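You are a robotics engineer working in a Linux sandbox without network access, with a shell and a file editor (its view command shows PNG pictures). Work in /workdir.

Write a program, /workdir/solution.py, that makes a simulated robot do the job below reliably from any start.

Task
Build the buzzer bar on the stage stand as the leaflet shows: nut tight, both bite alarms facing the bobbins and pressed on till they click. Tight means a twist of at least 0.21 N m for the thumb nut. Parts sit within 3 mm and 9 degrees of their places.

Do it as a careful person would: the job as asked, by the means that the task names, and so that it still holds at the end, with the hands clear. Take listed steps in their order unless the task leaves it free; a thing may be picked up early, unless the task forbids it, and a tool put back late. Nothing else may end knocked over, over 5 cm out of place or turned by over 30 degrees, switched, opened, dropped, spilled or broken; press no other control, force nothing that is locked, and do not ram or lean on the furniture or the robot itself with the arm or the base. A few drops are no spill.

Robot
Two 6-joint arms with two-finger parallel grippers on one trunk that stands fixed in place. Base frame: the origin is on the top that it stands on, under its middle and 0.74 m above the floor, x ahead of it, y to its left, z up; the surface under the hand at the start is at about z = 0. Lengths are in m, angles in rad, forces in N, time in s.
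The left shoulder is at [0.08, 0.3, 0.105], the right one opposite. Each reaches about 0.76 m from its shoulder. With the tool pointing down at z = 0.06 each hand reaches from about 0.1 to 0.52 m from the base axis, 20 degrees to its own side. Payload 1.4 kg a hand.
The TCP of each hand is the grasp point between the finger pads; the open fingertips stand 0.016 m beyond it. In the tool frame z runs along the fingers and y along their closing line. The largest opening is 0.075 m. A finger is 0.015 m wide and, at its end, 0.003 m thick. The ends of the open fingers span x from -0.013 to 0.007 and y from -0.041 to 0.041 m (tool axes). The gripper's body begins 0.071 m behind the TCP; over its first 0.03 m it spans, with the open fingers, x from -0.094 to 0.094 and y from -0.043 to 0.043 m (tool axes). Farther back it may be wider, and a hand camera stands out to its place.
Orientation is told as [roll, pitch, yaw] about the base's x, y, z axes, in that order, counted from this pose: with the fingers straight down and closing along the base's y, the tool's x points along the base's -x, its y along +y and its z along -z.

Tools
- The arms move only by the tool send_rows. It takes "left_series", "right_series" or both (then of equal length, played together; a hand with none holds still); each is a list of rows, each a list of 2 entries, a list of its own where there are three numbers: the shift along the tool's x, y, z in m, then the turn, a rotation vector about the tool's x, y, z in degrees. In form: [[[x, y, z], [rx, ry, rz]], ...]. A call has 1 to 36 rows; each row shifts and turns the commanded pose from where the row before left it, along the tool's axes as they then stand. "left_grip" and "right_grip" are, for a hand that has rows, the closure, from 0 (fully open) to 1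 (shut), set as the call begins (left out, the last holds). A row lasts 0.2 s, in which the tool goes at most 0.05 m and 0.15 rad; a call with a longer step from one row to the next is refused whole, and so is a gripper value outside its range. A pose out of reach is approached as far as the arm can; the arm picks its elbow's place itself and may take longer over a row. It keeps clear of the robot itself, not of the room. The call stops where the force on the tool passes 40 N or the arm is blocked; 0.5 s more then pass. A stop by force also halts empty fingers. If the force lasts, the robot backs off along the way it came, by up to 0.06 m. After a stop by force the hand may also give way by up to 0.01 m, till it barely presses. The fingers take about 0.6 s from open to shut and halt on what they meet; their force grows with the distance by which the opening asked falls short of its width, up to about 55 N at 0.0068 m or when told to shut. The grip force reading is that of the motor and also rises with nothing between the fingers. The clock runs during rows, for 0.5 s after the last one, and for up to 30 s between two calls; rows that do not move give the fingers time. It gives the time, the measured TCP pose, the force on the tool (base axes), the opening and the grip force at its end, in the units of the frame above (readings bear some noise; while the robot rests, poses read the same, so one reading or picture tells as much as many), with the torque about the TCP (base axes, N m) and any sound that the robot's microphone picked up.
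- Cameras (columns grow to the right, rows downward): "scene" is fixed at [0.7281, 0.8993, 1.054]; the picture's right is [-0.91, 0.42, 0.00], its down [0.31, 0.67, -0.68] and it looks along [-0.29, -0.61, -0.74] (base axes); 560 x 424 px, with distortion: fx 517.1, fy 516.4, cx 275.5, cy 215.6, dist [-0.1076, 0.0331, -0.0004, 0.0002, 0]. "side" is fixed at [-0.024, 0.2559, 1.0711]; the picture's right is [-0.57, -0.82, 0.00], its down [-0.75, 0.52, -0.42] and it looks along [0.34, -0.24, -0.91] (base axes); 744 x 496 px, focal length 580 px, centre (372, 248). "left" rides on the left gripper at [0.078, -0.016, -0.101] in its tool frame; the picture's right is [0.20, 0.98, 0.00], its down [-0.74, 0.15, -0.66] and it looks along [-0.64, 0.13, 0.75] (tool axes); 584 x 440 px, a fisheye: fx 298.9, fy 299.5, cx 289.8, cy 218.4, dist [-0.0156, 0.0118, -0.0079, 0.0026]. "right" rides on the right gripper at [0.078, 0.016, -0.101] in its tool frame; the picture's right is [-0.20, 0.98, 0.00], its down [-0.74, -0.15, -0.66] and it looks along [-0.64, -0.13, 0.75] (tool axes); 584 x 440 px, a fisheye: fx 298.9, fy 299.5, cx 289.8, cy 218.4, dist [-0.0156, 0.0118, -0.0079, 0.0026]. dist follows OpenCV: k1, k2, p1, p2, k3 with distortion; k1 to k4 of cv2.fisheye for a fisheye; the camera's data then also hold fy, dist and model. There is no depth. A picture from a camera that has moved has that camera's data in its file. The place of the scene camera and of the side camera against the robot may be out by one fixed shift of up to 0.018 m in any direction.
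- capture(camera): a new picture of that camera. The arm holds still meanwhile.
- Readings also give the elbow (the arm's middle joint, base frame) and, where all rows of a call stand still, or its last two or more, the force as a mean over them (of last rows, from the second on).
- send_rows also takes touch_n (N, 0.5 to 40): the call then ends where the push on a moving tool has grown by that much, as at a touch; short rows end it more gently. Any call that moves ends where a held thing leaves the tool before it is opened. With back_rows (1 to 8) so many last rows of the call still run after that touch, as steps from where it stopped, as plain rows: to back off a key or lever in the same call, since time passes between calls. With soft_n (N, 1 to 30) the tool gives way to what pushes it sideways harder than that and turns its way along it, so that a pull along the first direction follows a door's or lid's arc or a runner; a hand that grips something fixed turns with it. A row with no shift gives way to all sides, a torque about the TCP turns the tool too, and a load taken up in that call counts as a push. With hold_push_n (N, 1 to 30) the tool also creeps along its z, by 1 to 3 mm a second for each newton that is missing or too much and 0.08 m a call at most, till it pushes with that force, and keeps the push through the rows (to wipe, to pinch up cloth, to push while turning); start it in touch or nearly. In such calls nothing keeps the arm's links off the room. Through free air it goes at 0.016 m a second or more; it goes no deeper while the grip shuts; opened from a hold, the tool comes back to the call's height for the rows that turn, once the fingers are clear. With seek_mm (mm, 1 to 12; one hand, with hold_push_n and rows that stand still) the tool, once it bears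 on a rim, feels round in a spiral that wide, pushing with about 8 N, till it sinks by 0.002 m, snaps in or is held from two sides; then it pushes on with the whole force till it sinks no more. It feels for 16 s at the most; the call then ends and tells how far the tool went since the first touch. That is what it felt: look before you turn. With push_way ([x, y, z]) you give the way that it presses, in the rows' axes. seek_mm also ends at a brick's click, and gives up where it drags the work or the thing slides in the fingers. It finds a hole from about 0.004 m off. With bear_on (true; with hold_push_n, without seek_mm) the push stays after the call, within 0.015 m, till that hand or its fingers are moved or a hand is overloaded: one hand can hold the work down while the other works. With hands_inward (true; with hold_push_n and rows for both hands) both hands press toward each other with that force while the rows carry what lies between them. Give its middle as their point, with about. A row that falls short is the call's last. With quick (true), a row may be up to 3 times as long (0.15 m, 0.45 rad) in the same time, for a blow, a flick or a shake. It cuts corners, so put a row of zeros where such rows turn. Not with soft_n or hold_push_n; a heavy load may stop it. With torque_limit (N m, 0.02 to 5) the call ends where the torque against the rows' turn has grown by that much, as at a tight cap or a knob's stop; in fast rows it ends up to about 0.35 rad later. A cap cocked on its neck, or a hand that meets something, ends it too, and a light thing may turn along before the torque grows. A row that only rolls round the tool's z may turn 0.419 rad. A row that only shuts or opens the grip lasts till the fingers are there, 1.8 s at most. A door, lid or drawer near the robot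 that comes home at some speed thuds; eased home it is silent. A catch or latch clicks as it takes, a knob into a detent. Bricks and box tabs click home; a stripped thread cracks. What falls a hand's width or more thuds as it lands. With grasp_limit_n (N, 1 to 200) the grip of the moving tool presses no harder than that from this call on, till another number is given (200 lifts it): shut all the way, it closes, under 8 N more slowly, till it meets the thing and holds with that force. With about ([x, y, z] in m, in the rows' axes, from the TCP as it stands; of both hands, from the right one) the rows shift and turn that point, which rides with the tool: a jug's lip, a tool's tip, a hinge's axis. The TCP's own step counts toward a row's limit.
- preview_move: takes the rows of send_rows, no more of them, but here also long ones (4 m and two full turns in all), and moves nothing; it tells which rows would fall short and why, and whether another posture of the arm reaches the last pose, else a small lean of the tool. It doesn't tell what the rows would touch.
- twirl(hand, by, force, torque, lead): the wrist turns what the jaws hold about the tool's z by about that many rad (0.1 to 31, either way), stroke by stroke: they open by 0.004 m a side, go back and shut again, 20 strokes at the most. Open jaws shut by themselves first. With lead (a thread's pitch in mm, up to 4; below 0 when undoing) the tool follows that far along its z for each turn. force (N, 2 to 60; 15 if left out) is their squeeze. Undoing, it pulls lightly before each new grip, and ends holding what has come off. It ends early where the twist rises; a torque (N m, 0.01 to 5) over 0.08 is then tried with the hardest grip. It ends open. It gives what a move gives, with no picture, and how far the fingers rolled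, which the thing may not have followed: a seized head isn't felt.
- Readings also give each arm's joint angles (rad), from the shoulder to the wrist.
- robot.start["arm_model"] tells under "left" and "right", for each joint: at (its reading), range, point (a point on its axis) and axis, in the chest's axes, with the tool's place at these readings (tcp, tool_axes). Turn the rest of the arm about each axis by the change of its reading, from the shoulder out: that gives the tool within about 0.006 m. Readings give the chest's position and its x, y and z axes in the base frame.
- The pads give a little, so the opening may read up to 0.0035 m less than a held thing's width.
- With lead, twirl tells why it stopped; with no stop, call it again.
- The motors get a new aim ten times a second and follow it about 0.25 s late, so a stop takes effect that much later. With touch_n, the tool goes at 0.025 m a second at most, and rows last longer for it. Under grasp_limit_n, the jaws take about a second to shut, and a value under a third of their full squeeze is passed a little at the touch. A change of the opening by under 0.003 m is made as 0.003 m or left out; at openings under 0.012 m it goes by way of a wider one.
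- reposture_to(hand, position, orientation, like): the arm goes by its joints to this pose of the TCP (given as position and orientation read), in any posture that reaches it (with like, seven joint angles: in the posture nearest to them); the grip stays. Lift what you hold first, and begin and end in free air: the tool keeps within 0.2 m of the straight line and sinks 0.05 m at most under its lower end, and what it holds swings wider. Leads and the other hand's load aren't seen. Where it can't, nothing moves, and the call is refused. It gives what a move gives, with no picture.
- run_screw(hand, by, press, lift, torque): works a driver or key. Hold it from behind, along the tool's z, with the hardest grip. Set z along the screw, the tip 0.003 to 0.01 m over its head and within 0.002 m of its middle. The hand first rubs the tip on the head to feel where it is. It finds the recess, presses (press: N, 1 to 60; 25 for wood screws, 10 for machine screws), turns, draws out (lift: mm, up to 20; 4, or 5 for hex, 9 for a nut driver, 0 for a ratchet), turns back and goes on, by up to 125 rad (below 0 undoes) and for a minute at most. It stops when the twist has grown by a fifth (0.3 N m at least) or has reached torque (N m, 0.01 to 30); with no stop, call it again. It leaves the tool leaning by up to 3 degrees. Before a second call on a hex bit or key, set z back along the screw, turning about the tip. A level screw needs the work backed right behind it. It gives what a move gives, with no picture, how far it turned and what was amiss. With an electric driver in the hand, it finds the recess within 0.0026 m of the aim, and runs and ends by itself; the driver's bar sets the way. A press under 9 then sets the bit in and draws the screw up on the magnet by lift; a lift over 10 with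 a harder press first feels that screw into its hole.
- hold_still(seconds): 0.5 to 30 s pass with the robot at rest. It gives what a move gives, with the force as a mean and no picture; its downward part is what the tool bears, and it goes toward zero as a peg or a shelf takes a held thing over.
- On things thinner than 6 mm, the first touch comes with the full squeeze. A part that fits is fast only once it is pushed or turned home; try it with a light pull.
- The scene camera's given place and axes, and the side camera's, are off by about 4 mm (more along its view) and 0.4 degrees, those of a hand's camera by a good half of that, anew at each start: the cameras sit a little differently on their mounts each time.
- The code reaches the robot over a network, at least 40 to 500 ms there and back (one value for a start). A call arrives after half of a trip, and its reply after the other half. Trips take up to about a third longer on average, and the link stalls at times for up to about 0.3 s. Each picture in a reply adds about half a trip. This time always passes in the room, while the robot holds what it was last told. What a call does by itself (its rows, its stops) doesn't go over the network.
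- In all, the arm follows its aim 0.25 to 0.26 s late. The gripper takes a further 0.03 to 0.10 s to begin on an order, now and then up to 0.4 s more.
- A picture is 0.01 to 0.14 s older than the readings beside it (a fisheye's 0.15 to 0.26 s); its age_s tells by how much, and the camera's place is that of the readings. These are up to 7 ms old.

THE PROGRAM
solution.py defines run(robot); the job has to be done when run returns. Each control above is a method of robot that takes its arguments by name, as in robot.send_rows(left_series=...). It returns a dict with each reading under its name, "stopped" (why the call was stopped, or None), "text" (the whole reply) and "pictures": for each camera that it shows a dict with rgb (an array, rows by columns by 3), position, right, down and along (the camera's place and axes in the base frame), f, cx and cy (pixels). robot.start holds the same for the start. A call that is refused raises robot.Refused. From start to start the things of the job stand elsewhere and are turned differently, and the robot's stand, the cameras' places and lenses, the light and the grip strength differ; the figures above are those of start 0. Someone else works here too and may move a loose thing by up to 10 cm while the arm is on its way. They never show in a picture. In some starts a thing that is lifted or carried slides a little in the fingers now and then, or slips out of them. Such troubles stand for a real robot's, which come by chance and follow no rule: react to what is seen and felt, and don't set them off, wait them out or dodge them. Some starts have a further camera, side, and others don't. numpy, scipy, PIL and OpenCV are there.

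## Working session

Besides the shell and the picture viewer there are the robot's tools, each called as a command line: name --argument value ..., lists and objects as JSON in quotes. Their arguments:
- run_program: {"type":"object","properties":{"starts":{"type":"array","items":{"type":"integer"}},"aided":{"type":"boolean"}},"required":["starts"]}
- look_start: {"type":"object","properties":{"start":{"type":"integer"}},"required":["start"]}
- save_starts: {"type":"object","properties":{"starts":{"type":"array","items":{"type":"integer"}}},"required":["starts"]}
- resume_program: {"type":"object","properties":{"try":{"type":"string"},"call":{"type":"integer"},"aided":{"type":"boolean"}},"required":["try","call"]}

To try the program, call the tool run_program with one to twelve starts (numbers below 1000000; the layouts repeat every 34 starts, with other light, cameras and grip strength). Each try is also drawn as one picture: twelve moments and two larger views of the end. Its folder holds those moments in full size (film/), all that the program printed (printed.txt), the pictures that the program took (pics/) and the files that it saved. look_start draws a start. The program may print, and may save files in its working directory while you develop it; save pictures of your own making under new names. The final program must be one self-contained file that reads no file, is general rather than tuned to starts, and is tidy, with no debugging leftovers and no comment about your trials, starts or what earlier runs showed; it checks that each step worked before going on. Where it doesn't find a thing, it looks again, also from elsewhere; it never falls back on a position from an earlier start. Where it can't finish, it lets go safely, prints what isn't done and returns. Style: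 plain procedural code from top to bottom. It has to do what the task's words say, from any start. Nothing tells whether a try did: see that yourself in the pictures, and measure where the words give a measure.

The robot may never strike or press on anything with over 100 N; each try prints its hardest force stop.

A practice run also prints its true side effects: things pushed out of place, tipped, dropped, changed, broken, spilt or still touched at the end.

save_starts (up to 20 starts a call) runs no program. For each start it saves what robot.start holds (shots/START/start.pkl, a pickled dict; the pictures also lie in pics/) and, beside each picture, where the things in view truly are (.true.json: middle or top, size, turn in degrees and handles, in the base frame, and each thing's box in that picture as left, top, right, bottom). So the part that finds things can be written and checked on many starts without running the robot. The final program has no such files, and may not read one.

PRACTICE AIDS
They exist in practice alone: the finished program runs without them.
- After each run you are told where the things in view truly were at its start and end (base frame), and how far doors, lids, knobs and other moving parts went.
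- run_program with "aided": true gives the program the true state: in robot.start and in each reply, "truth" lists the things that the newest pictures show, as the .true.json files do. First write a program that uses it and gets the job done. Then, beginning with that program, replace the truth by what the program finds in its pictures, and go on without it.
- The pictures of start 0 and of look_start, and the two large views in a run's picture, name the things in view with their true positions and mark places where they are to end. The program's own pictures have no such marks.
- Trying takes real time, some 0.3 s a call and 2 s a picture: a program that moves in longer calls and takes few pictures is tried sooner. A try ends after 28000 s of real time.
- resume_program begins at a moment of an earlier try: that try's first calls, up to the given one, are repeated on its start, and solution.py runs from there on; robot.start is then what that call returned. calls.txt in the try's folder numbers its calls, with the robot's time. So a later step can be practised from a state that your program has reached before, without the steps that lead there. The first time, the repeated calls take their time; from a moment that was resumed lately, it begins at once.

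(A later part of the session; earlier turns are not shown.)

```bash
cd /workdir; cat src/0_head.txt src/a_geom.py src/b_solids.py src/c_models.py
```

```text
"""Builds the buzzer bar on the stage stand: bar, thumb nut, bobbin arms, snag ears, bite alarms, bobbins.

The hand cameras find the things by fitting solid models to the edges in their pictures. One Kalman filter learns
from these fits both where the things are and how far the arms' readings are out. Each part is picked up, set down
and gripped anew where it has to be, lined up over its post while the other hand watches, slid on and checked.
"""
import functools
import itertools
import math

import cv2
import numpy as np
from scipy.ndimage import distance_transform_edt
from scipy.spatial.transform import Rotation

MM = 0.001
DEG = math.pi / 180
HANDS = ("left", "right")
UP = np.array([0.0, 0.0, 1.0])


# ---------------------------------------------------------------- geometry

def shift(x=0.0, y=0.0, z=0.0):
    pose = np.eye(4)
    pose[:3, 3] = x, y, z
    return pose


def turn(axis, angle):
    """Turn about x, y or z (axis 0, 1, 2); an array of angles gives an array of poses."""
    angle = np.asarray(angle, float)
    pose = np.zeros(angle.shape + (4, 4))
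    i, j = (axis + 1) % 3, (axis + 2) % 3
    pose[..., axis, axis] = pose[..., 3, 3] = 1
    pose[..., i, i] = pose[..., j, j] = np.cos(angle)
    pose[..., j, i] = np.sin(angle)
    pose[..., i, j] = -np.sin(angle)
    return pose


def rot_x(angle):
    return turn(0, angle)


def rot_y(angle):
    return turn(1, angle)


def rot_z(angle):
    return turn(2, angle)


def inv(pose):
    out = np.zeros_like(pose)
    out[..., :3, :3] = np.swapaxes(pose[..., :3, :3], -1, -2)
    out[..., :3, 3] = -np.einsum("...ij,...j->...i", out[..., :3, :3], pose[..., :3, 3])
    out[..., 3, 3] = 1
    return out


def carry(pose, points):
    """Points (n, 3) given in a frame, told in the frame that the pose (or poses) is told in."""
    return np.asarray(points) @ np.swapaxes(pose[..., :3, :3], -1, -2) + pose[..., None, :3, 3]


def from_step(step):
    """The pose of a shift (first three numbers) and a rotation vector (last three)."""
    pose = shift(*step[:3])
    pose[:3, :3] = cv2.Rodrigues(np.array(step[3:6], float))[0]
    return pose


def to_step(pose):
    return np.r_[pose[:3, 3], Rotation.from_matrix(pose[:3, :3]).as_rotvec()]


def wrap(angle, period=2 * math.pi):
    return (angle + period / 2) % period - period / 2


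def unit(v):
    return v / (np.linalg.norm(v, axis=-1, keepdims=True) + 1e-12)


def yaw_of(pose):
    return math.atan2(pose[1, 0] - pose[0, 1], pose[0, 0] + pose[1, 1])


def level(x, y, z, yaw):
    return shift(x, y, z) @ rot_z(yaw)


# ---------------------------------------------------------------- the arms

DOWN = np.diag([-1.0, 1.0, -1.0, 1.0])
SIDE = {"left": 1, "right": -1}
SHOULDER_OUT, UPPER_ARM, FOREARM, WRIST, TCP = 0.02, 0.264, (-0.06, 0.245), 0.074, (0.044, 0.0, 0.1663)
JOINT_LOW = np.array([-2.2, -0.75, 0.45, -1.535, -1.45, -2.059])
JOINT_HIGH = np.array([2.2, 2.05, 3.05, 1.535, 1.45, 2.059])


def arm_base(hand):
    return np.array([0.06, 0.3 * SIDE[hand], 0.105])


def joint_frames(hand, q):
    """The frames of the six joints and of the tool, for joint angles of shape (..., 6)."""
    q = np.asarray(q, float)
    offsets = [arm_base(hand), (SHOULDER_OUT, 0, 0), (0, 0, UPPER_ARM), (FOREARM[0], 0, FOREARM[1]),
               (0, 0, WRIST), (0, 0, 0)]
    frames, pose = [], np.eye(4)
    for i, axis in enumerate((2, 1, 1, 1, 0, 2)):
        pose = pose @ shift(*offsets[i]) @ turn(axis, q[..., i])
        frames.append(pose)
    return frames + [pose @ shift(*TCP)]


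def tool_at(hand, q):
    return joint_frames(hand, q)[6]


def joints_for(hand, pose):
    """Joint angles for tool poses (..., 4, 4), and how far they stay from their limits."""
    axes = pose[..., :3, :3]
    wrist = pose[..., :3, 3] - axes @ np.array(TCP) - arm_base(hand)
    swing = np.arctan2(wrist[..., 1], wrist[..., 0])
    axes = rot_z(-swing)[..., :3, :3] @ axes
    pitch = np.arctan2(axes[..., 0, 2], axes[..., 2, 2])
    out = np.hypot(wrist[..., 0], wrist[..., 1]) - SHOULDER_OUT - WRIST * np.sin(pitch)
    up = wrist[..., 2] - WRIST * np.cos(pitch)
    fore = math.hypot(*FOREARM)
    bend = np.arccos(np.clip((out ** 2 + up ** 2 - UPPER_ARM ** 2 - fore ** 2) / (2 * UPPER_ARM * fore), -1, 1))
    shoulder = np.arctan2(out, up) - np.arctan2(fore * np.sin(bend), UPPER_ARM + fore * np.cos(bend))
    elbow = bend - math.atan2(*FOREARM)
    q = np.stack([swing, shoulder, elbow, wrap(pitch - shoulder - elbow), -np.arcsin(np.clip(axes[..., 1, 2], -1, 1)),
                  np.arctan2(axes[..., 1, 0], axes[..., 1, 1])], -1)
    return q, np.minimum(q - JOINT_LOW, JOINT_HIGH - q).min(-1)


def read_pose(reply, hand):
    pose = shift(*reply[hand + "_position"])
    pose[:3, :3] = Rotation.from_euler("xyz", reply[hand + "_orientation"]).as_matrix()
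    return pose @ DOWN


def camera_mount(hand):
    s = SIDE[hand]
    u, _, v = np.linalg.svd(np.array([[0.2 * s, -0.74, -0.644], [0.98, 0.153 * s, 0.132 * s], [0, -0.657, 0.754]]))
    pose = shift(0.078, -0.016 * s, -0.101)
    pose[:3, :3] = u @ v
    return pose


# ---------------------------------------------------------------- solids

PAINTS = ("table", "black", "grey", "steel", "red", "blue", "brass", "lime", "wood", "paper", "hand")
PAINT = {name: number for number, name in enumerate(PAINTS)}
STEEL, RED, BLUE = PAINT["steel"], PAINT["red"], PAINT["blue"]


def rect(x0, x1, y0, y1, z, corner=0.0):
    """A ring of points (mm) round a rectangle, with rounded corners if asked."""
    ring = []
    for k, (x, y) in enumerate(((x1 - corner, y1 - corner), (x0 + corner, y1 - corner),
                                (x0 + corner, y0 + corner), (x1 - corner, y0 + corner))):
        for a in (np.array([0, 0.5, 1]) + k) * math.pi / 2 if corner else [0]:
            ring.append((x + corner * math.cos(a), y + corner * math.sin(a), z))
    return np.array(ring)


def square(x, y, z, width):
    return rect(x - width / 2, x + width / 2, y - width / 2, y + width / 2, z)


def circle(x, y, z, width, count=16):
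    a = np.arange(count) * 2 * math.pi / count
    radius = width / (1 + math.cos(math.pi / count))
    return np.c_[x + radius * np.cos(a), y + radius * np.sin(a), np.full(count, z)]


def face_plane(corners, middle):
    spokes = corners - corners.mean(0)
    normal = unit(np.cross(spokes, np.roll(spokes, -1, 0)).sum(0))
    normal *= np.sign(normal @ (corners.mean(0) - middle))
    return np.r_[normal, (corners @ normal).max()]


def faces_of(rings):
    """The planes of the two ends, and row by row those of the sides, of a solid lofted through rings."""
    middle, count = rings.mean((0, 1)), rings.shape[1]
    sides = [[face_plane(np.array([a[i], a[(i + 1) % count], b[(i + 1) % count], b[i]]), middle) for i in range(count)]
             for a, b in zip(rings, rings[1:])]
    return [face_plane(rings[0], middle), face_plane(rings[-1], middle)], sides


def solid(paint, *rings, hole=None, pose=np.eye(4), edges=True):
    """A convex solid lofted through rings (mm), with a six-sided hull. A hole is a ring drawn on both end faces."""
    rings = np.array(rings, float)
    low, high = rings.min((0, 1)), rings.max((0, 1))
    hull = rings if rings.shape[:2] == (2, 4) else [rect(low[0], high[0], low[1], high[1], z) for z in (low[2], high[2])]
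    rings, hull = carry(pose, rings * MM), carry(pose, np.array(hull) * MM)
    levels, count = rings.shape[:2]
    ends, sides = faces_of(rings)
    lines = []
    for k, i in itertools.product(range(levels), range(count)):
        below, above = ends[0] if k == 0 else sides[k - 1][i], ends[1] if k == levels - 1 else sides[k][i]
        lines.append((rings[k, i], rings[k, (i + 1) % count], below[:3], above[:3], 0))
        if k < levels - 1:
            lines.append((rings[k, i], rings[k + 1, i], sides[k][i - 1][:3], sides[k][i][:3], int(count > 6)))
    if hole is not None:
        for end, ring in zip(ends, rings[[0, -1]]):
            rim = np.c_[hole[:, :2] * MM, np.full(len(hole), ring[0, 2])]
            lines += [(a, b, end[:3], end[:3], 2) for a, b in zip(rim, np.roll(rim, -1, 0))]
    hull_ends, hull_sides = faces_of(hull)
    middle = hull.mean((0, 1))
    return dict(paint=PAINT[paint], points=rings.reshape(-1, 3), planes=np.vstack([ends] + sides),
                lines=lines if edges else [], middle=middle, radius=np.linalg.norm(hull - middle, axis=2).max(),
                corners=hull.reshape(8, 3), walls=np.vstack([hull_ends] + hull_sides))


def block(paint, x0, x1, y0, y1, z0, z1, **more):
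    return solid(paint, rect(x0, x1, y0, y1, z0), rect(x0, x1, y0, y1, z1), **more)


def rod(paint, x, y, z0, z1, width, **more):
    return solid(paint, circle(x, y, z0, width), circle(x, y, z1, width), **more)


def model(solids, spacing=1.5 * MM):
    """Gathers solids into arrays, with sample points along all their edges."""
    shape = {key: np.array([s[key] for s in solids]) for key in ("paint", "middle", "radius", "corners", "walls")}
    points = np.vstack([s["points"] for s in solids])
    centre = (points.min(0) + points.max(0)) / 2
    shape.update(planes=[s["planes"] for s in solids], points=points, centre=centre,
                 size=np.linalg.norm(points - centre, axis=1).max())
    lines = [line + (number,) for number, s in enumerate(solids) for line in s["lines"]]
    if lines:
        a, b, first, second, kind, owner = (np.array(column) for column in zip(*lines))
        length = np.linalg.norm(b - a, axis=1)
        counts = np.maximum(1, np.round(length / spacing)).astype(int)
        line = np.repeat(np.arange(len(lines)), counts)
        share = np.concatenate([(np.arange(n) + 0.5) / n for n in counts])
        shape.update(at=a[line] + (b - a)[line] * share[:, None], way=unit(b - a)[line], first=first[line],
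                     second=second[line], kind=kind[line], owner=owner[line], length=(length / counts)[line])
    return shape


def cast(things, eye, rays):
    """For unit rays from an eye: distance to the first solid, its paint, and which of the (model, pose) pairs it is."""
    depth, paint, which = np.full(len(rays), np.inf), np.zeros(len(rays), int), np.full(len(rays), -1)
    for number, (shape, pose) in enumerate(things):
        origin, ways = (eye - pose[:3, 3]) @ pose[:3, :3], rays @ pose[:3, :3]
        toward = shape["middle"] - origin
        along = ways @ toward.T
        near = ((toward ** 2).sum(1) - np.maximum(along, 0) ** 2) < shape["radius"] ** 2
        for k in np.flatnonzero(near.any(0)):
            some = np.flatnonzero(near[:, k])
            planes = shape["planes"][k]
            slope = ways[some] @ planes[:, :3].T
            reach = (planes[:, 3] - planes[:, :3] @ origin) / np.where(slope == 0, 1e-12, slope)
            enter, leave = np.where(slope < 0, reach, 0).max(1), np.where(slope >= 0, reach, np.inf).min(1)
            hit = (enter > 0) & (enter < leave) & (enter < depth[some])
            depth[some[hit]], paint[some[hit]], which[some[hit]] = enter[hit], shape["paint"][k], number
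    return depth, paint, which


# ---------------------------------------------------------------- cameras

def camera_pose(picture):
    u, _, v = np.linalg.svd(np.c_[picture["right"], picture["down"], picture["along"]])
    pose = shift(*picture["position"])
    pose[:3, :3] = u @ v
    return pose


def project(picture, points):
    """Pixels of points that are told in the camera's own frame."""
    x, y, z = points[..., 0], points[..., 1], points[..., 2]
    k = picture.get("dist", np.zeros(5))
    if picture.get("model") == "fisheye":
        off = np.hypot(x, y) + 1e-12
        angle = np.minimum(np.arctan2(off, z), 1.5)
        scale = angle * (1 + sum(k[i] * angle ** (2 * i + 2) for i in range(4))) / off
        a, b = x * scale, y * scale
    else:
        a, b = np.clip(x / np.maximum(z, 1e-6), -1.2, 1.2), np.clip(y / np.maximum(z, 1e-6), -1.2, 1.2)
        r2 = a * a + b * b
        scale = 1 + r2 * (k[0] + r2 * (k[1] + r2 * k[4]))
        a, b = (a * scale + 2 * k[2] * a * b + k[3] * (r2 + 2 * a * a),
                b * scale + k[2] * (r2 + 2 * b * b) + 2 * k[3] * a * b)
    return np.stack([picture["f"] * a + picture["cx"], picture.get("fy", picture["f"]) * b + picture["cy"]], -1)


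def rays_of(picture, pixels):
    """Unit rays, in the camera's own frame, through pixels."""
    focal = np.array([picture["f"], picture.get("fy", picture["f"])])
    flat = (pixels - [picture["cx"], picture["cy"]]) / focal
    for _ in range(4):
        if picture.get("model") == "fisheye":
            angle = np.linalg.norm(flat, axis=-1, keepdims=True) + 1e-9
            rays = np.concatenate([flat * np.sin(angle) / angle, np.cos(angle)], -1)
        else:
            rays = unit(np.concatenate([flat, np.ones_like(flat[..., :1])], -1))
        flat = flat + (pixels - project(picture, rays)) / focal
    return rays


def sample(image, pixels):
    """Values of an image at pixels of any shape (..., 2)."""
    flat = pixels.reshape(-1, 2).astype(np.float32)
    grid = np.vstack([flat, np.zeros((-len(flat) % 512, 2), np.float32)]).reshape(-1, 512, 2)
    values = cv2.remap(image, grid, None, cv2.INTER_LINEAR, borderMode=cv2.BORDER_REPLICATE)
    return values.reshape((-1,) + image.shape[2:])[:len(flat)].reshape(pixels.shape[:-1] + image.shape[2:])


# ---------------------------------------------------------------- the things of the job
# Measures in mm. Seen from the front of the finished set, x runs to the right, y to the back and z up.

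def stand_solids():
    washers = [rod("steel", 44 * i, 31.5 * j, 7.5, 8.4, 17.7) for i in (-1, 1) for j in (-1, 1)]
    return [block("black", -54.3, 54.3, -41.7, 41.7, 0, 7.5), *washers,
            solid("steel", circle(0, 0, 7.5, 34), circle(0, 0, 13.4, 34), circle(0, 0, 17.5, 22)),
            rod("steel", 0, 0, 17.5, 55.4, 21.8), rod("steel", 0, 0, 55.4, 61.5, 27),
            solid("steel", square(0, 0, 61.5, 11.9), square(0, 0, 71.4, 11.9), square(0, 0, 74.3, 8)),
            rod("steel", 0, 0, 74.3, 91, 7.7)]


def bar_solids():
    solids = [block("black", -14.3, 14.3, -14.3, 14.3, 0, 12.8, hole=square(0, 0, 0, 12.4))]
    for s in (-1, 1):
        a, b = np.array([13 * s, 1.8]), np.array([85 * s, -36])
        across = unit((b - a)[::-1] * [-1, 1]) * 6.4
        ring = np.array([a - across, b - across, b + across, a + across])
        solids += [solid("black", np.c_[ring, [0] * 4], np.c_[ring, [12.8] * 4]), rod("black", 85 * s, -30, 0, 13, 29),
                   solid("steel", *(square(85 * s, -30, z, width) for z, width in ((13, 9.8), (40.5, 9.8), (43.6, 6))))]
    return solids


def arm_solids():
    return [block("steel", -12.7, 12.7, -12.7, 12.7, 0.2, 7.5, hole=square(0, 0, 0, 11.1)),
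            block("steel", -4.7, 4.7, -50.5, -12, 0.8, 6.2), solid("steel", circle(0, -58, 1, 19), circle(0, -58, 7.7, 17.9)),
            rod("steel", 0, -58, 7.7, 27.2, 4.1)]


def ears_solids():
    rods = [part for x in (-18, 18) for part in (rod("grey", x, 24, 6.6, 112, 5.2), rod("lime", x, 24, 112, 119.3, 6.7))]
    return [block("black", -12.7, 12.7, -12.7, 14.5, 0, 6.8, hole=square(0, 0, 0, 10.9)),
            block("black", -23.5, 23.5, 13.6, 29.7, 0, 6.6), *rods]


def alarm_solids(colour):
    horns = [solid("grey", rect(*sorted((4.1 * s, 21 * s)), -11.4, 11.4, 62.5),
                   rect(*sorted((14.9 * s, 20 * s)), -11.4, 11.4, 85.5)) for s in (-1, 1)]
    body = solid("grey", rect(-18.5, 18.5, -11.5, 11.5, 13.6, 1.5), rect(-20.7, 20.7, -13.7, 13.7, 16.4, 2.9),
                 rect(-20.7, 20.7, -13.7, 13.7, 62.5, 2.9))
    knobs = [rod("steel", x, 45, 13.7, 19.5, 10, pose=rot_x(math.pi / 2), edges=False) for x in (-10, 10)]
    return [block(colour, -10.7, 10.7, -10.7, 10.7, 0, 13.6, hole=square(0, 0, 0, 11)), body, *horns, *knobs]


def bobbin_solids(colour):
    return [rod("steel", 0, 0, 0, 4.5, 19.4), rod(colour, 0, 0, 4.5, 22.6, 19),
            rod("steel", 0, 0, 22.6, 26.6, 19.4, hole=circle(0, 0, 0, 5.6, 10))]


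def nut_solids():
    return [rod("brass", 0, 0, 0.2, 11.6, 29.1, hole=circle(0, 0, 0, 8.5, 10))]


def peg_solids():
    return [block("wood", -34.6, 34.6, -34.6, 34.6, 0, 11), rod("wood", 0, 0, 11, 22.6, 7)]


def leaflet_solids():
    return [block("paper", -210, 210, 0, 3, 0, 305, pose=shift(0, -0.0965, 0.002) @ rot_x(-30 * DEG)),
            solid("paper", rect(-170, 170, -80, 96, 0), rect(-170, 170, 15, 20, 180), edges=False)]


WALL = model([block("table", -900, 900, 105, 200, 0, 900, edges=False)])


# ---------------------------------------------------------------- the robot's shape

OPEN = 0.075
# Cuts through a finger: z, the span in x, and the thickness. The first set encloses it, the second traces its tip.
FINGER_CUTS = ((16, -7, 6.5, 3.4), (-4, -23, 7, 6.5), (-35, -46, 9, 15), (-48, -66, 9, 20), (-56, -100, 9, 24),
               (-69, -100, 9, 24))
TIP_CUTS = ((16, -5.2, 5.4, 3.3), (3.7, -16.3, 4.7, 5.0), (-30, -38.7, 9.7, 10.3))


def finger_solids(cuts, side, inner=0.0):
    rings = [[(x1, side * inner, z), (x1, side * (inner + thick), z), (x0, side * (inner + thick), z), (x0, side * inner, z)]
             for z, x0, x1, thick in cuts]
    return [solid("hand", a, b) for a, b in zip(rings, rings[1:])]


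def palm_solids(hand):
    camera = camera_mount(hand)
    return [block("hand", -92, 7, -45, 45, -95, -62), rod("hand", -44, 0, -150, -95, 62),
            block("hand", -16, 16, -16, 16, -34, -2, pose=camera),
            solid("hand", *([(x, y + j, z + k) for j, k in ((-7, -7), (7, -7), (7, 7), (-7, 7))]
                            for x, y, z in ((-15, 0, -125), (80, -16 * SIDE[hand], -118))))]


def pillar(radius, z0, z1):
    """An eight-sided pillar, made of blocks."""
    return [block("hand", -radius, radius, -0.42 * radius, 0.42 * radius, z0, z1, pose=rot_z(k * math.pi / 4), edges=False)
            for k in range(4)]


FINGERS = {side: model(finger_solids(FINGER_CUTS, side)) for side in (-1, 1)}
OPEN_TIPS = model(finger_solids(TIP_CUTS, -1, 37.8) + finger_solids(TIP_CUTS, 1, 37.8))
PALMS = {hand: model(palm_solids(hand)) for hand in HANDS}
LINKS = [model([block("hand", *size, edges=False) for size in sizes]) for sizes in (
    [(-35, 55, -45, 45, -50, 35)],
    [(-30, 30, -33, 33, -20, 215), (-34, 34, -45, 45, 215, 298)],
    [(-90, 30, -33, 33, -32, 40), (-88, -32, -30, 30, 40, 190), (-92, -28, -40, 40, 190, 278)],
    [(-90, 30, -33, 33, 20, 106)],
    [(-36, 36, -32, 32, -32, 20)])]
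TRUNK = model(pillar(55, 0, 48) + pillar(46, 48, 112) + [rod("hand", 0, 0, 112, 900, 60, edges=False)])
MOUNT = model([block("hand", -46, 46, -48, 48, 0, 66, edges=False), block("hand", -54, 56, -106, 106, 0, 6, edges=False)])
SHOULDER = model(pillar(60, 55, 305))


def hand_bodies(hand, tool, opening):
    return [(FINGERS[side], tool @ shift(0, side * opening / 2, 0)) for side in (-1, 1)] + [(PALMS[hand], tool)]


# ---------------------------------------------------------------- the set as the leaflet shows it

def lying(shape, tilt):
    """The pose in which a shape, tilted like this, rests on the table."""
    return shift(0, 0, -carry(tilt, shape["points"])[:, 2].min()) @ tilt


def kind(solids, clear, tilts=(), steady=1, toppled=(), turns=1, spacing=1.5 * MM, slack=(0.0, 0.0, 0.006)):
    """A sort of thing: its shape, the share of its edges that shows in a clear sight of it, the ways it usually lies,
    how many of them need no prop, the ways it lies after a fall (degrees about x, then y), how many turns about z
    leave it the same, and by what shift, turn and share of its distance a fit of it may be out."""
    shape = model(solids, spacing)
    rests = [lying(shape, rot_y(y * DEG) @ rot_x(x * DEG)) for x, y in (*tilts, *toppled)]
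    return dict(shape=shape, clear=clear, steady=steady, usual=1 + len(tilts), rests=[np.eye(4)] + rests,
                turns=turns, slack=slack)


ALARM_TILTS = ((81, 0), (97, 0), (68, 0))
ALARM_FALLS = ((-90, 0), (0, 90), (0, -90), (180, 0))
EARS_FALLS = ((-91, 0), (106, 0), (97, 68), (97, -68), (180, 89), (180, -89))
KINDS = {
    "leaflet": kind(leaflet_solids(), 0.88, spacing=8 * MM),
    "stand": kind(stand_solids(), 0.73, turns=2),
    "bar": kind(bar_solids(), 0.7),
    "ears": kind(ears_solids(), 0.84, toppled=EARS_FALLS),
    "red alarm": kind(alarm_solids("red"), 0.73, ALARM_TILTS, 2, ALARM_FALLS),
    "blue alarm": kind(alarm_solids("blue"), 0.73, ALARM_TILTS, 2, ALARM_FALLS),
    "peg block": kind(peg_solids(), 0.68, turns=4, slack=(4 * MM, 4 * DEG, 0.02)),
    "nut": kind(nut_solids(), 0.85, turns=24, slack=(0.0, 0.0, 0.012)),
    "red bobbin": kind(bobbin_solids("red"), 0.7, toppled=[(90, 0)], turns=24, slack=(0.0, DEG, 0.018)),
    "blue bobbin": kind(bobbin_solids("blue"), 0.7, toppled=[(90, 0)], turns=24, slack=(0.0, DEG, 0.018)),
    "arm": kind(arm_solids(), 0.57, slack=(0.2 * MM, 0.7 * DEG, 0.025)),
}
PAIRS = ("peg block", "ears", "arm")
```

```bash
cd /workdir; cat src/d_edges.py src/e_world.py
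```

```text
# ---------------------------------------------------------------- fitting a model to a picture

# Each paint against the table's colour: lightness, blueness and greenness, and how much they vary.
PAINT_TONE = np.array([[1.0, 0.0, 0.0], [0.2, 0.1, 0.0], [0.5, 0.3, 0.0], [1.0, 0.35, 0.0], [0.55, -0.7, -0.4],
                       [0.9, 1.3, -0.1], [0.7, -0.7, 0.25], [1.1, -0.3, 0.6], [1.45, 0.05, 0.05], [1.9, 0.7, 0.0],
                       [0.45, 0.25, 0.0]])
PAINT_SPREAD = np.array([[0.2, 0.05, 0.03], [0.1, 0.1, 0.03], [0.2, 0.15, 0.03], [0.7, 0.25, 0.05], [0.3, 0.3, 0.15],
                         [0.5, 0.5, 0.15], [0.5, 0.3, 0.1], [0.5, 0.4, 0.2], [0.2, 0.1, 0.06], [0.7, 0.4, 0.1],
                         [0.25, 0.15, 0.03]])
CHANNEL_GAIN = np.array([1.0, 1.3, 2.0], np.float32)


def pixel_rays(picture, step):
    rows, columns = picture["rgb"].shape[:2]
    grid = np.stack(np.meshgrid(np.arange(0, columns, step), np.arange(0, rows, step)), -1) + (step - 1) / 2
    return rays_of(picture, grid)


def make_view(picture, camera, blockers):
    """A picture's colours against the table's, and for each pixel how far the robot lets it see."""
    rows, columns = picture["rgb"].shape[:2]
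    rays = pixel_rays(picture, 4)
    ways = rays.reshape(-1, 3) @ camera[:3, :3].T
    free = np.minimum(cast(blockers, camera[:3, 3], ways)[0], 9).reshape(rays.shape[:2]).astype(np.float32)
    if picture.get("model") == "fisheye":
        free[rays[..., 2] < math.cos(1.0)] = 0
    small = cv2.resize(picture["rgb"], free.shape[::-1], interpolation=cv2.INTER_AREA).reshape(-1, 3).astype(np.float32)
    ground = camera[:2, 3] + ways[:, :2] * (camera[2, 3] / np.maximum(-ways[:, 2], 1e-3))[:, None]
    red, green, blue = small.T
    woody = (free.ravel() > 8) & (red > 1.1 * green) & (green > 1.08 * blue) & (blue > 0.33 * red) & (red > 30)
    near = woody & (np.linalg.norm(ground - [0.33, 0.08], axis=1) < 0.45)
    chosen = small[near] if near.sum() > 300 else small[woody] if woody.sum() > 50 else np.array([[130.0, 95.0, 65.0]])
    bright = chosen.sum(1)
    table = np.median(chosen / bright[:, None], axis=0) * np.median(bright)
    mix = np.array([[1, 1, 1], [-3, 0, 3], [-1.5, 3, -1.5]]) / 3 / table
    tone = cv2.transform(picture["rgb"].astype(np.float32), mix.astype(np.float32))
    free = cv2.resize(cv2.erode(free, np.ones((3, 3))), None, fx=4, fy=4, interpolation=cv2.INTER_NEAREST)
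    free = np.ascontiguousarray(free[:rows, :columns])
    free[:3] = free[-3:] = free[:, :3] = free[:, -3:] = 0
    return dict(picture=picture, tone=tone, free=free, blurred={})


def blurred(view, scale):
    scale = 0.7 * 1.5 ** round(math.log(max(scale, 0.7) / 0.7, 1.5))
    if scale not in view["blurred"]:
        view["blurred"][scale] = cv2.GaussianBlur(view["tone"], (0, 0), scale)
    return view["blurred"][scale]


def outline(view, shape, pose, others, most):
    """The edge samples that a model at this pose (in the camera's frame) should show, and what they should look like."""
    picture, axes = view["picture"], pose[:3, :3]
    at = carry(pose, shape["at"])
    first, second = (((shape[key] @ axes.T) * at).sum(1) < 0 for key in ("first", "second"))
    keep = np.flatnonzero(np.where(shape["kind"] == 1, first != second, first | second))
    pixel = project(picture, at[keep])
    along = (project(picture, at[keep] + 1e-4 * shape["way"][keep] @ axes.T) - pixel) / 1e-4
    length = np.linalg.norm(along, axis=1) * shape["length"][keep]
    stride = max(length.sum() / (2.5 * most), 2.0)
    some = np.flatnonzero(np.diff(np.floor(np.cumsum(length) / stride), prepend=0) > 0)
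    keep, pixel, across = keep[some], pixel[some], unit(along[some])[:, ::-1] * [1, -1]
    span = np.maximum(length[some], stride)
    distance = np.linalg.norm(at[keep], axis=1)
    rays = rays_of(picture, np.vstack([pixel, pixel - 1.5 * across, pixel + 1.5 * across]))
    depth, paint, which = (a.reshape(3, -1) for a in cast([(shape, pose)] + others, np.zeros(3), rays))
    hidden = (depth[0] < distance - 2 * MM) | ((depth[1:] < distance - 6 * MM) & (which[1:] > 0)).any(0)
    same, own = paint[1] == paint[2], shape["paint"][shape["owner"][keep]]
    thin = (which[1:] != 0).all(0)
    step = np.abs(np.minimum(depth[1], 9) - np.minimum(depth[2], 9)) > 3 * MM
    weight = np.where(same, np.where(own == PAINT["steel"], np.where(step, 0.5, 0.35), 0.15), 1.0)
    weight[same & np.isin(own, [PAINT["black"], PAINT["hand"]])] = 0
    dull = np.isin(paint[1:], [PAINT["black"], PAINT["grey"], PAINT["hand"]]).all(0)
    weight[dull & ~same] = 0.3
    weight[shape["kind"][keep] == 2] = 0.4
    shown = ~hidden & ~thin & (weight > 0)
    contrast = PAINT_TONE[paint[2]] - PAINT_TONE[paint[1]]
    sure = np.abs(contrast) > np.hypot(PAINT_SPREAD[paint[1]], PAINT_SPREAD[paint[2]])
    sign = np.where(sure, np.sign(contrast), 0)
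    loose = np.where(sure, 0, np.where(sure[:, 1:].any(1, keepdims=True), [0.45, 0.3, 0.3], [0.8, 0.6, 0.3]))
    fields = dict(index=keep, at=shape["at"][keep], across=across, weight=weight, span=span,
                  sign=(sign * CHANNEL_GAIN).astype(np.float32), loose=(loose * CHANNEL_GAIN).astype(np.float32))
    return {key: value[shown] for key, value in fields.items()}


def edge_strength(before, after, sign, loose):
    change = after - before
    wanted = np.maximum(change * sign, 0) + np.abs(change) * loose
    return np.sqrt((wanted * wanted).sum(-1)) / (0.35 + 0.5 * np.abs(before[..., 0] + after[..., 0]))


def moved(pose, steps):
    """Poses after small steps (n, 6): a shift, and a turn about the pose's origin, both in the outer frame's axes."""
    poses = np.tile(pose, (len(steps), 1, 1))
    poses[:, :3, :3] = Rotation.from_rotvec(steps[:, 3:]).as_matrix() @ pose[:3, :3]
    poses[:, :3, 3] += steps[:, :3]
    return poses


def pixel_slopes(picture, pose, points):
    """Pixels of a model's points and their derivatives (n, 2, 6) by a small step of the pose."""
    at = carry(pose, points)
    pixel = project(picture, at)
    by_shift = np.stack([(project(picture, at + 1e-5 * e) - pixel) / 1e-5 for e in np.eye(3)], -1)
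    return pixel, np.concatenate([by_shift, np.cross((at - pose[:3, 3])[:, None], by_shift)], -1)


def root_of(cov):
    values, vectors = np.linalg.eigh(cov)
    return vectors * np.sqrt(np.maximum(values, 1e-14))


def rate_poses(view, marks, poses, scale):
    """How well the picture's edges agree with the marks at each pose, from 0 to 1."""
    at = carry(poses, marks["at"]).astype(np.float32)
    pixel = project(view["picture"], at)
    image, reach = blurred(view, 0.6 * scale), marks["across"] * max(scale, 1.3)
    strength = edge_strength(sample(image, pixel - reach), sample(image, pixel + reach), marks["sign"], marks["loose"])
    seen = sample(view["free"], pixel) > np.linalg.norm(at, axis=-1)
    return np.where(seen, strength ** 2 / (strength ** 2 + 0.22 ** 2), 0.35) @ marks["weight"] / marks["weight"].sum()


def search_steps(view, marks, pose, root, rng):
    """The few best steps, in units of the prior's root, found from coarse to fine."""
    slopes = pixel_slopes(view["picture"], pose, marks["at"])[1] @ root
    values, vectors = np.linalg.eigh(np.einsum("nij,nik->jk", slopes, slopes) / len(slopes))
    spread = np.sqrt(np.maximum(values, 1e-9))
    if spread.max() < 1.5:
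        return [np.zeros(6)]
    size = np.ptp(project(view["picture"], carry(pose, marks["at"])), axis=0).max()
    scale = float(np.clip(spread.max() / 2.5, 1.5, np.clip(size / 14, 2, 7)))
    count = int(np.clip(8 * np.prod(np.maximum(1, 2 * spread / scale)), 150, 3000))
    tries = np.vstack([np.zeros(6), rng.normal(size=(count, 6)) * 1.3]) * np.where(spread > 0.4 * scale, 1, 0.2)
    while True:
        marks_won = rate_poses(view, marks, moved(pose, tries @ (root @ vectors).T), scale) - 0.004 * (tries ** 2).sum(1)
        best = []
        for k in np.argsort(-marks_won)[:200]:
            if len(best) < (6 if scale > 3 else 3) and all(np.linalg.norm((tries[k] - b) * spread) > 1.7 * scale for b in best):
                best.append(tries[k])
        if scale < 1.6:
            return [vectors @ b for b in best]
        reach = 1 / np.sqrt(1 + (spread / (0.7 * scale)) ** 2)
        tries = np.vstack([best] + [b + rng.normal(size=(70, 6)) * reach for b in best])
        scale = max(1.5, scale / 1.5)


def find_edges(view, marks, pose, reach):
    """For each mark: the places (pixels along its normal) and strengths of the edges near it, and its slopes."""
    pixel, slopes = pixel_slopes(view["picture"], pose, marks["at"])
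    across = marks["across"]
    places = np.arange(-reach - 1, reach + 1.25, 0.5)
    line = pixel[:, None] + places[:, None] * across[:, None]
    sideways = across[:, None, ::-1] * [1.3, -1.3]
    profile = sum(sample(blurred(view, 0.7), line + k * sideways) for k in (-1, 0, 1)) / 3
    before, after, sign, loose = profile[:, :-4], profile[:, 4:], marks["sign"][:, None], marks["loose"][:, None]
    strength = edge_strength(before, after, sign, loose)
    steep = strength * (0.35 + 0.5 * np.abs(before[..., 0] + after[..., 0]))
    a, b, c = steep[:, :-2], steep[:, 1:-1], steep[:, 2:]
    peak = (b > a) & (b >= c)
    places = places[3:-3] + np.where(peak, 0.25 * (a - c) / np.minimum(a - 2 * b + c, -1e-9), 0)
    distance = np.linalg.norm(carry(pose, marks["at"]), axis=1)
    seen = sample(view["free"], pixel) > distance
    return places, np.where(peak, strength[:, 1:-1], 0), np.einsum("ni,nij->nj", across, slopes), seen


def match_edges(places, strengths, expected, width):
    """Where each mark's edge most likely lies, and how surely."""
    power = strengths ** 2 / (strengths ** 2 + 0.25 ** 2) * np.maximum(strengths - 0.04, 0)
    odds = power * np.exp(-0.5 * ((places - expected[:, None]) / width) ** 2)
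    total = odds.sum(1) + 1e-12
    return (odds * places).sum(1) / total, total / (total + 0.012)


def polish(view, shape, pose, others, root, step):
    """Refines a step on the edges; tells the share of the edges found and what they say about the step."""
    for reach, widths in ((6, (2.5, 1.8, 1.3, 1.0)), (4, (1.2, 0.9, 0.8, 0.8))):
        now = moved(pose, (root @ step)[None])[0]
        marks = outline(view, shape, now, others, 350)
        if len(marks["at"]) < 8:
            return None
        places, strengths, slopes, seen = find_edges(view, marks, now, reach)
        slopes, start = slopes @ root, step
        worth = marks["weight"] * seen * np.minimum(marks["span"], 10)
        for width in widths:
            found, sure = match_edges(places, strengths, slopes @ (step - start), width)
            weights = worth * sure / 10 / 0.6 ** 2
            facts = slopes.T @ (slopes * weights[:, None])
            pull = slopes.T @ (weights * (found + slopes @ start))
            step = np.linalg.solve(facts + np.eye(6), pull)
    if worth.sum() < 12:
        return None
    share = worth @ sure / worth.sum()
    whole = marks["weight"] @ np.minimum(marks["span"], 10)
    return dict(step=step, facts=facts, pull=pull, share=share, length=worth.sum(), seen=worth.sum() / whole,
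                merit=(share - 0.5) * math.sqrt(worth.sum() / whole) - 0.004 * step @ step,
                pose=moved(pose, (root @ step)[None])[0])


def fit_model(view, shape, pose, others, root, rng):
    """The best fit of a model near a pose in the camera's frame; the root tells how far it may be off."""
    marks = outline(view, shape, pose, others, 90)
    if len(marks["at"]) < 8:
        return None
    fits = [polish(view, shape, pose, others, root, step) for step in search_steps(view, marks, pose, root, rng)]
    return max((fit for fit in fits if fit), key=lambda fit: fit["merit"], default=None)


# ---------------------------------------------------------------- telling paints apart

# Each paint's log lightness, blueness and greenness against the table near it, and how much they vary.
PAINT_HUE = np.array([[-0.05, 0.0, 0.0], [-1.9, 0.1, -0.02], [-1.0, 0.2, -0.02], [-0.25, 0.26, -0.04], [-0.9, -1.1, -0.5],
                      [-0.8, 1.1, -0.28], [-0.85, -0.87, 0.23], [0.0, -0.25, 0.45], [0.3, 0.02, 0.02], [0.6, 0.41, -0.07]])
PAINT_RANGE = np.array([[0.16, 0.05, 0.018], [0.65, 0.25, 0.06], [0.6, 0.22, 0.045], [0.55, 0.17, 0.035], [0.7, 0.45, 0.18],
                        [0.7, 0.4, 0.11], [0.45, 0.25, 0.08], [0.45, 0.22, 0.12], [0.13, 0.06, 0.018], [0.4, 0.09, 0.025]])


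def evidence(view):
    """For each paint, how strongly each pixel speaks for it (up to 1) or against it (down to -1)."""
    if "evidence" not in view:
        tone = blurred(view, 0.7)
        light = np.maximum(tone[..., 0], 0.02)
        hue = [np.log(light), tone[..., 1] / (light + 0.1), tone[..., 2] / (light + 0.1)]
        woody = np.float32((np.abs(hue[1]) < 0.1) & (np.abs(hue[0] + 0.3) < 0.9))
        small = [cv2.resize(a, None, fx=0.125, fy=0.125, interpolation=cv2.INTER_AREA) for a in (hue[0] * woody, woody)]
        ground = cv2.GaussianBlur(small[0], (0, 0), 6) / (cv2.GaussianBlur(small[1], (0, 0), 6) + 0.02)
        hue[0] = hue[0] - cv2.resize(ground, light.shape[::-1])
        odds = np.array([-sum(2.5 * np.log1p(((a - m) / (2 * s)) ** 2) + math.log(s) for a, m, s in zip(hue, mean.tolist(), spread.tolist()))
                         for mean, spread in zip(PAINT_HUE, PAINT_RANGE)])
        odds[0] = np.maximum(odds[0], odds[PAINT["wood"]] - 2)
        odds[STEEL] = np.maximum(odds[STEEL], odds[PAINT["paper"]] - 1)
        rival = np.maximum(odds[0], odds.max(0) - 3)
        view["evidence"] = np.clip((odds - rival) / 2, -1, 1)
        view["evidence"][0] = np.clip((odds[0] - odds[1:].max(0)) / 2, -1, 1)
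    return view["evidence"]


def agreement(view, shape, pose, others):
    """How well the colours agree, from -1 to 1, where a model at this pose (in the camera's frame) would show:
    over all of it, and on the paints that tell it from its like."""
    corners = project(view["picture"], carry(pose, shape["points"]))
    low, high = np.maximum(corners.min(0), 0), np.minimum(corners.max(0), np.array(view["free"].shape[::-1]) - 1)
    pixels = np.stack(np.meshgrid(*np.linspace(low, high, 48).T), -1).reshape(-1, 2)
    depth, paint, which = cast([(shape, pose)] + others, np.zeros(3), rays_of(view["picture"], pixels))
    shown = (which == 0) & (sample(view["free"], pixels) > depth)
    if shown.sum() < 12:
        return 0.0, 0.0
    columns, rows = np.round(pixels[shown]).astype(int).T
    marks, paint = evidence(view)[:, rows, columns], paint[shown]
    weights = np.bincount(paint)[paint] ** -0.5
    side = 1.0 * (paint == RED) - (paint == BLUE)
    colour = side @ (np.maximum(marks[RED], 0) - np.maximum(marks[BLUE], 0)) / (np.abs(side).sum() + 10)
    return weights @ marks[paint, np.arange(len(paint))] / weights.sum(), colour


# ---------------------------------------------------------------- what is known: one Kalman filter for arms and things
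# An arm's errors: joint offsets, its base, its tool, its camera, a wobble that changes as it moves, and sag.

OFFSET, BASE, TOOL, LENS, WOBBLE, SAG = (slice(k, k + 6) for k in range(0, 36, 6))
WOBBLE_SPREAD = np.r_[[0.6 * MM] * 3, [0.15 * DEG] * 3]
ARM_SPREAD = np.r_[np.array([0.7, 1.0, 1.0, 4.0, 3.0, 2.0]) * DEG, np.array([14, 14, 9]) * MM, [0.6 * DEG] * 3,
                   [1.5 * MM] * 3, [0.4 * DEG] * 3, [2.5 * MM] * 3, [0.5 * DEG] * 3, WOBBLE_SPREAD,
                   np.array([0.001, 0.3, 0.3, 0.5, 0.5, 0.001]) * DEG]
TIME_ALLOWED = 2700


def new_world(robot):
    names = [name for name in KINDS for _ in range(2 if name in PAIRS else 1)] + ["nut"]
    size = len(ARM_SPREAD)
    things = [dict(KINDS[name], name=name, pose=None, holder=None, seat=None, sure=False, sights=0, last=0, failures=[],
                   fallen=False, hint=None, at=slice(2 * size + 6 * k, 2 * size + 6 * k + 6)) for k, name in enumerate(names)]
    arms = {}
    for k, hand in enumerate(HANDS):
        read = read_pose(robot.start, hand)
        arms[hand] = dict(hand=hand, error=np.zeros(size), at=slice(k * size, (k + 1) * size), aim=read, read=read,
                          q=joints_for(hand, read)[0], opening=robot.start[hand + "_grip_width"], load=None,
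                          offset=np.zeros(6), checks=0, studied=False,
                          mount=inv(read) @ camera_pose(robot.start["pictures"][hand]))
    return dict(robot=robot, rng=np.random.default_rng(1), arms=arms, things=things[:-1], probe=things[-1], reply=robot.start,
                looks=0, clicked=False, leniency=0.0,
                cov=np.diag(np.r_[ARM_SPREAD, ARM_SPREAD, np.zeros(6 * len(things))] ** 2))


def overdue(world):
    return world["reply"]["t"] > TIME_ALLOWED


def named(world, name):
    return [thing for thing in world["things"] if thing["name"] == name]


def partner(world, arm):
    return next(other for other in world["arms"].values() if other is not arm)


def true_joints(q, error):
    lean = np.cumsum(q[..., 1:4], -1)
    loads = np.stack([0 * q[..., 0], np.sin(lean[..., 0]), np.sin(lean[..., 1]), np.sin(lean[..., 2]),
                      np.sin(q[..., 4]), 0 * q[..., 0]], -1)
    return q + error[OFFSET] + error[SAG] * loads


def true_ends(hand, error):
    """What the errors put before and after the arm's own kinematics."""
    base = shift(*arm_base(hand))
    return base @ from_step(error[BASE]) @ inv(base), from_step(error[TOOL] + error[WOBBLE])


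def frames_of(arm, q, error=None):
    """Where the links and the tool truly are when the joints read q."""
    error = arm["error"] if error is None else error
    before, after = true_ends(arm["hand"], error)
    frames = [before @ frame for frame in joint_frames(arm["hand"], true_joints(q, error))]
    return frames[:6] + [frames[6] @ after]


def tool_of(arm, error=None):
    return frames_of(arm, arm["q"], error)[6]


def lens_of(arm, error=None):
    return arm["mount"] @ from_step((arm["error"] if error is None else error)[LENS])


def camera_of(arm, error=None):
    return tool_of(arm, error) @ lens_of(arm, error)


def joints_to(arm, tools):
    """The joint readings that truly put the tool at these poses, and how far they stay from their limits."""
    before, after = true_ends(arm["hand"], arm["error"])
    q = wanted = joints_for(arm["hand"], inv(before) @ tools @ inv(after))[0]
    for _ in range(2):
        q = q + wanted - true_joints(q, arm["error"])
    return q, np.minimum(q - JOINT_LOW, JOINT_HIGH - q).min(-1)


def pose_of(world, thing):
    return tool_of(world["arms"][thing["holder"]]) @ thing["pose"] if thing["holder"] else thing["pose"]


def adjoint(pose):
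    """Turns a small step told in a pose's own frame into the same motion told in the outer frame."""
    axes = pose[:3, :3]
    return np.block([[axes, np.cross(pose[:3, 3], axes.T).T], [np.zeros((3, 3)), axes]])


def arm_twist(world, arm, frame_of):
    """How a frame on an arm moves (6 rows) with each of the filter's numbers."""
    twist, back = np.zeros((6, len(world["cov"]))), inv(frame_of(arm))
    change = np.array([frame_of(arm, arm["error"] + 1e-6 * e) @ back for e in np.eye(len(ARM_SPREAD))]) / 1e-6
    twist[:, arm["at"]] = np.c_[change[:, :3, 3], change[:, 2, 1], change[:, 0, 2], change[:, 1, 0]].T
    return twist


def twist_of(world, thing):
    twist = np.zeros((6, len(world["cov"])))
    if thing["holder"]:
        twist = arm_twist(world, world["arms"][thing["holder"]], tool_of)
    twist[:, thing["at"]] = adjoint(pose_of(world, thing))
    return twist


def put(world, thing, pose, spread, axes, follows=None, holder=None):
    """Sets a thing's pose, in the room or in a hand. It shares the doubt of what it follows, and has a spread
    of its own along and about the axes of a given frame."""
    cov, at = world["cov"], thing["at"]
    rows = np.zeros((6, len(cov))) if follows is None else adjoint(inv(pose)) @ follows
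    shared = rows @ cov
    cov[at], cov[:, at] = shared, shared.T
    cov[at, at] = shared @ rows.T
    thing.update(pose=pose, holder=holder, sure=True)
    loosen(world, thing, spread, axes)


def loosen(world, thing, spread, axes):
    root = adjoint(inv(thing["pose"]) @ axes) * spread
    root[5] *= thing["turns"] < 8
    world["cov"][thing["at"], thing["at"]] += root @ root.T


def learn(world, rows, facts, pull):
    """The filter's update, from what was learnt about some combinations (rows) of its numbers."""
    cov = world["cov"]
    shared = cov @ rows.T
    gain = shared @ np.linalg.inv(np.eye(len(rows)) + facts @ rows @ shared)
    change = gain @ pull
    cov -= gain @ facts @ shared.T
    cov[:] = (cov + cov.T) / 2
    for arm in world["arms"].values():
        arm["error"] = arm["error"] + change[arm["at"]]
    for thing in world["things"] + [world["probe"]]:
        if thing["pose"] is not None:
            thing["pose"] = thing["pose"] @ from_step(change[thing["at"]])


def note_pose(world, arm, read):
    """Takes in a new reading of the tool's pose. The farther the arm went, the less is left of its old wobble."""
    q = joints_for(arm["hand"], read)[0]
    travel = np.abs(q - arm["q"]).max()
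    keep = math.exp(-travel / 0.4 - min(travel / 0.03, 0.15))
    at = np.arange(len(world["cov"]))[arm["at"]][WOBBLE]
    world["cov"][at] *= keep
    world["cov"][:, at] *= keep
    world["cov"][at, at] += (1 - keep ** 2) * WOBBLE_SPREAD ** 2
    arm["error"][WOBBLE] *= keep
    arm.update(read=read, q=q)


def mount_of(arm):
    """The place on the table under an arm's shoulder."""
    return shift(*arm_base(arm["hand"])[:2] + arm["error"][BASE][:2])


def fixtures(world):
    """The arms' mounts, and the trunk that stands between them."""
    drift = np.mean([arm["error"][BASE][:2] for arm in world["arms"].values()], axis=0)
    return [(TRUNK, shift(*drift))] + [(MOUNT, mount_of(arm)) for arm in world["arms"].values()]


def arm_bodies(arm, q=None, opening=None):
    frames = frames_of(arm, arm["q"] if q is None else q)
    return list(zip(LINKS, frames)) + hand_bodies(arm["hand"], frames[6], arm["opening"] if opening is None else opening)
```

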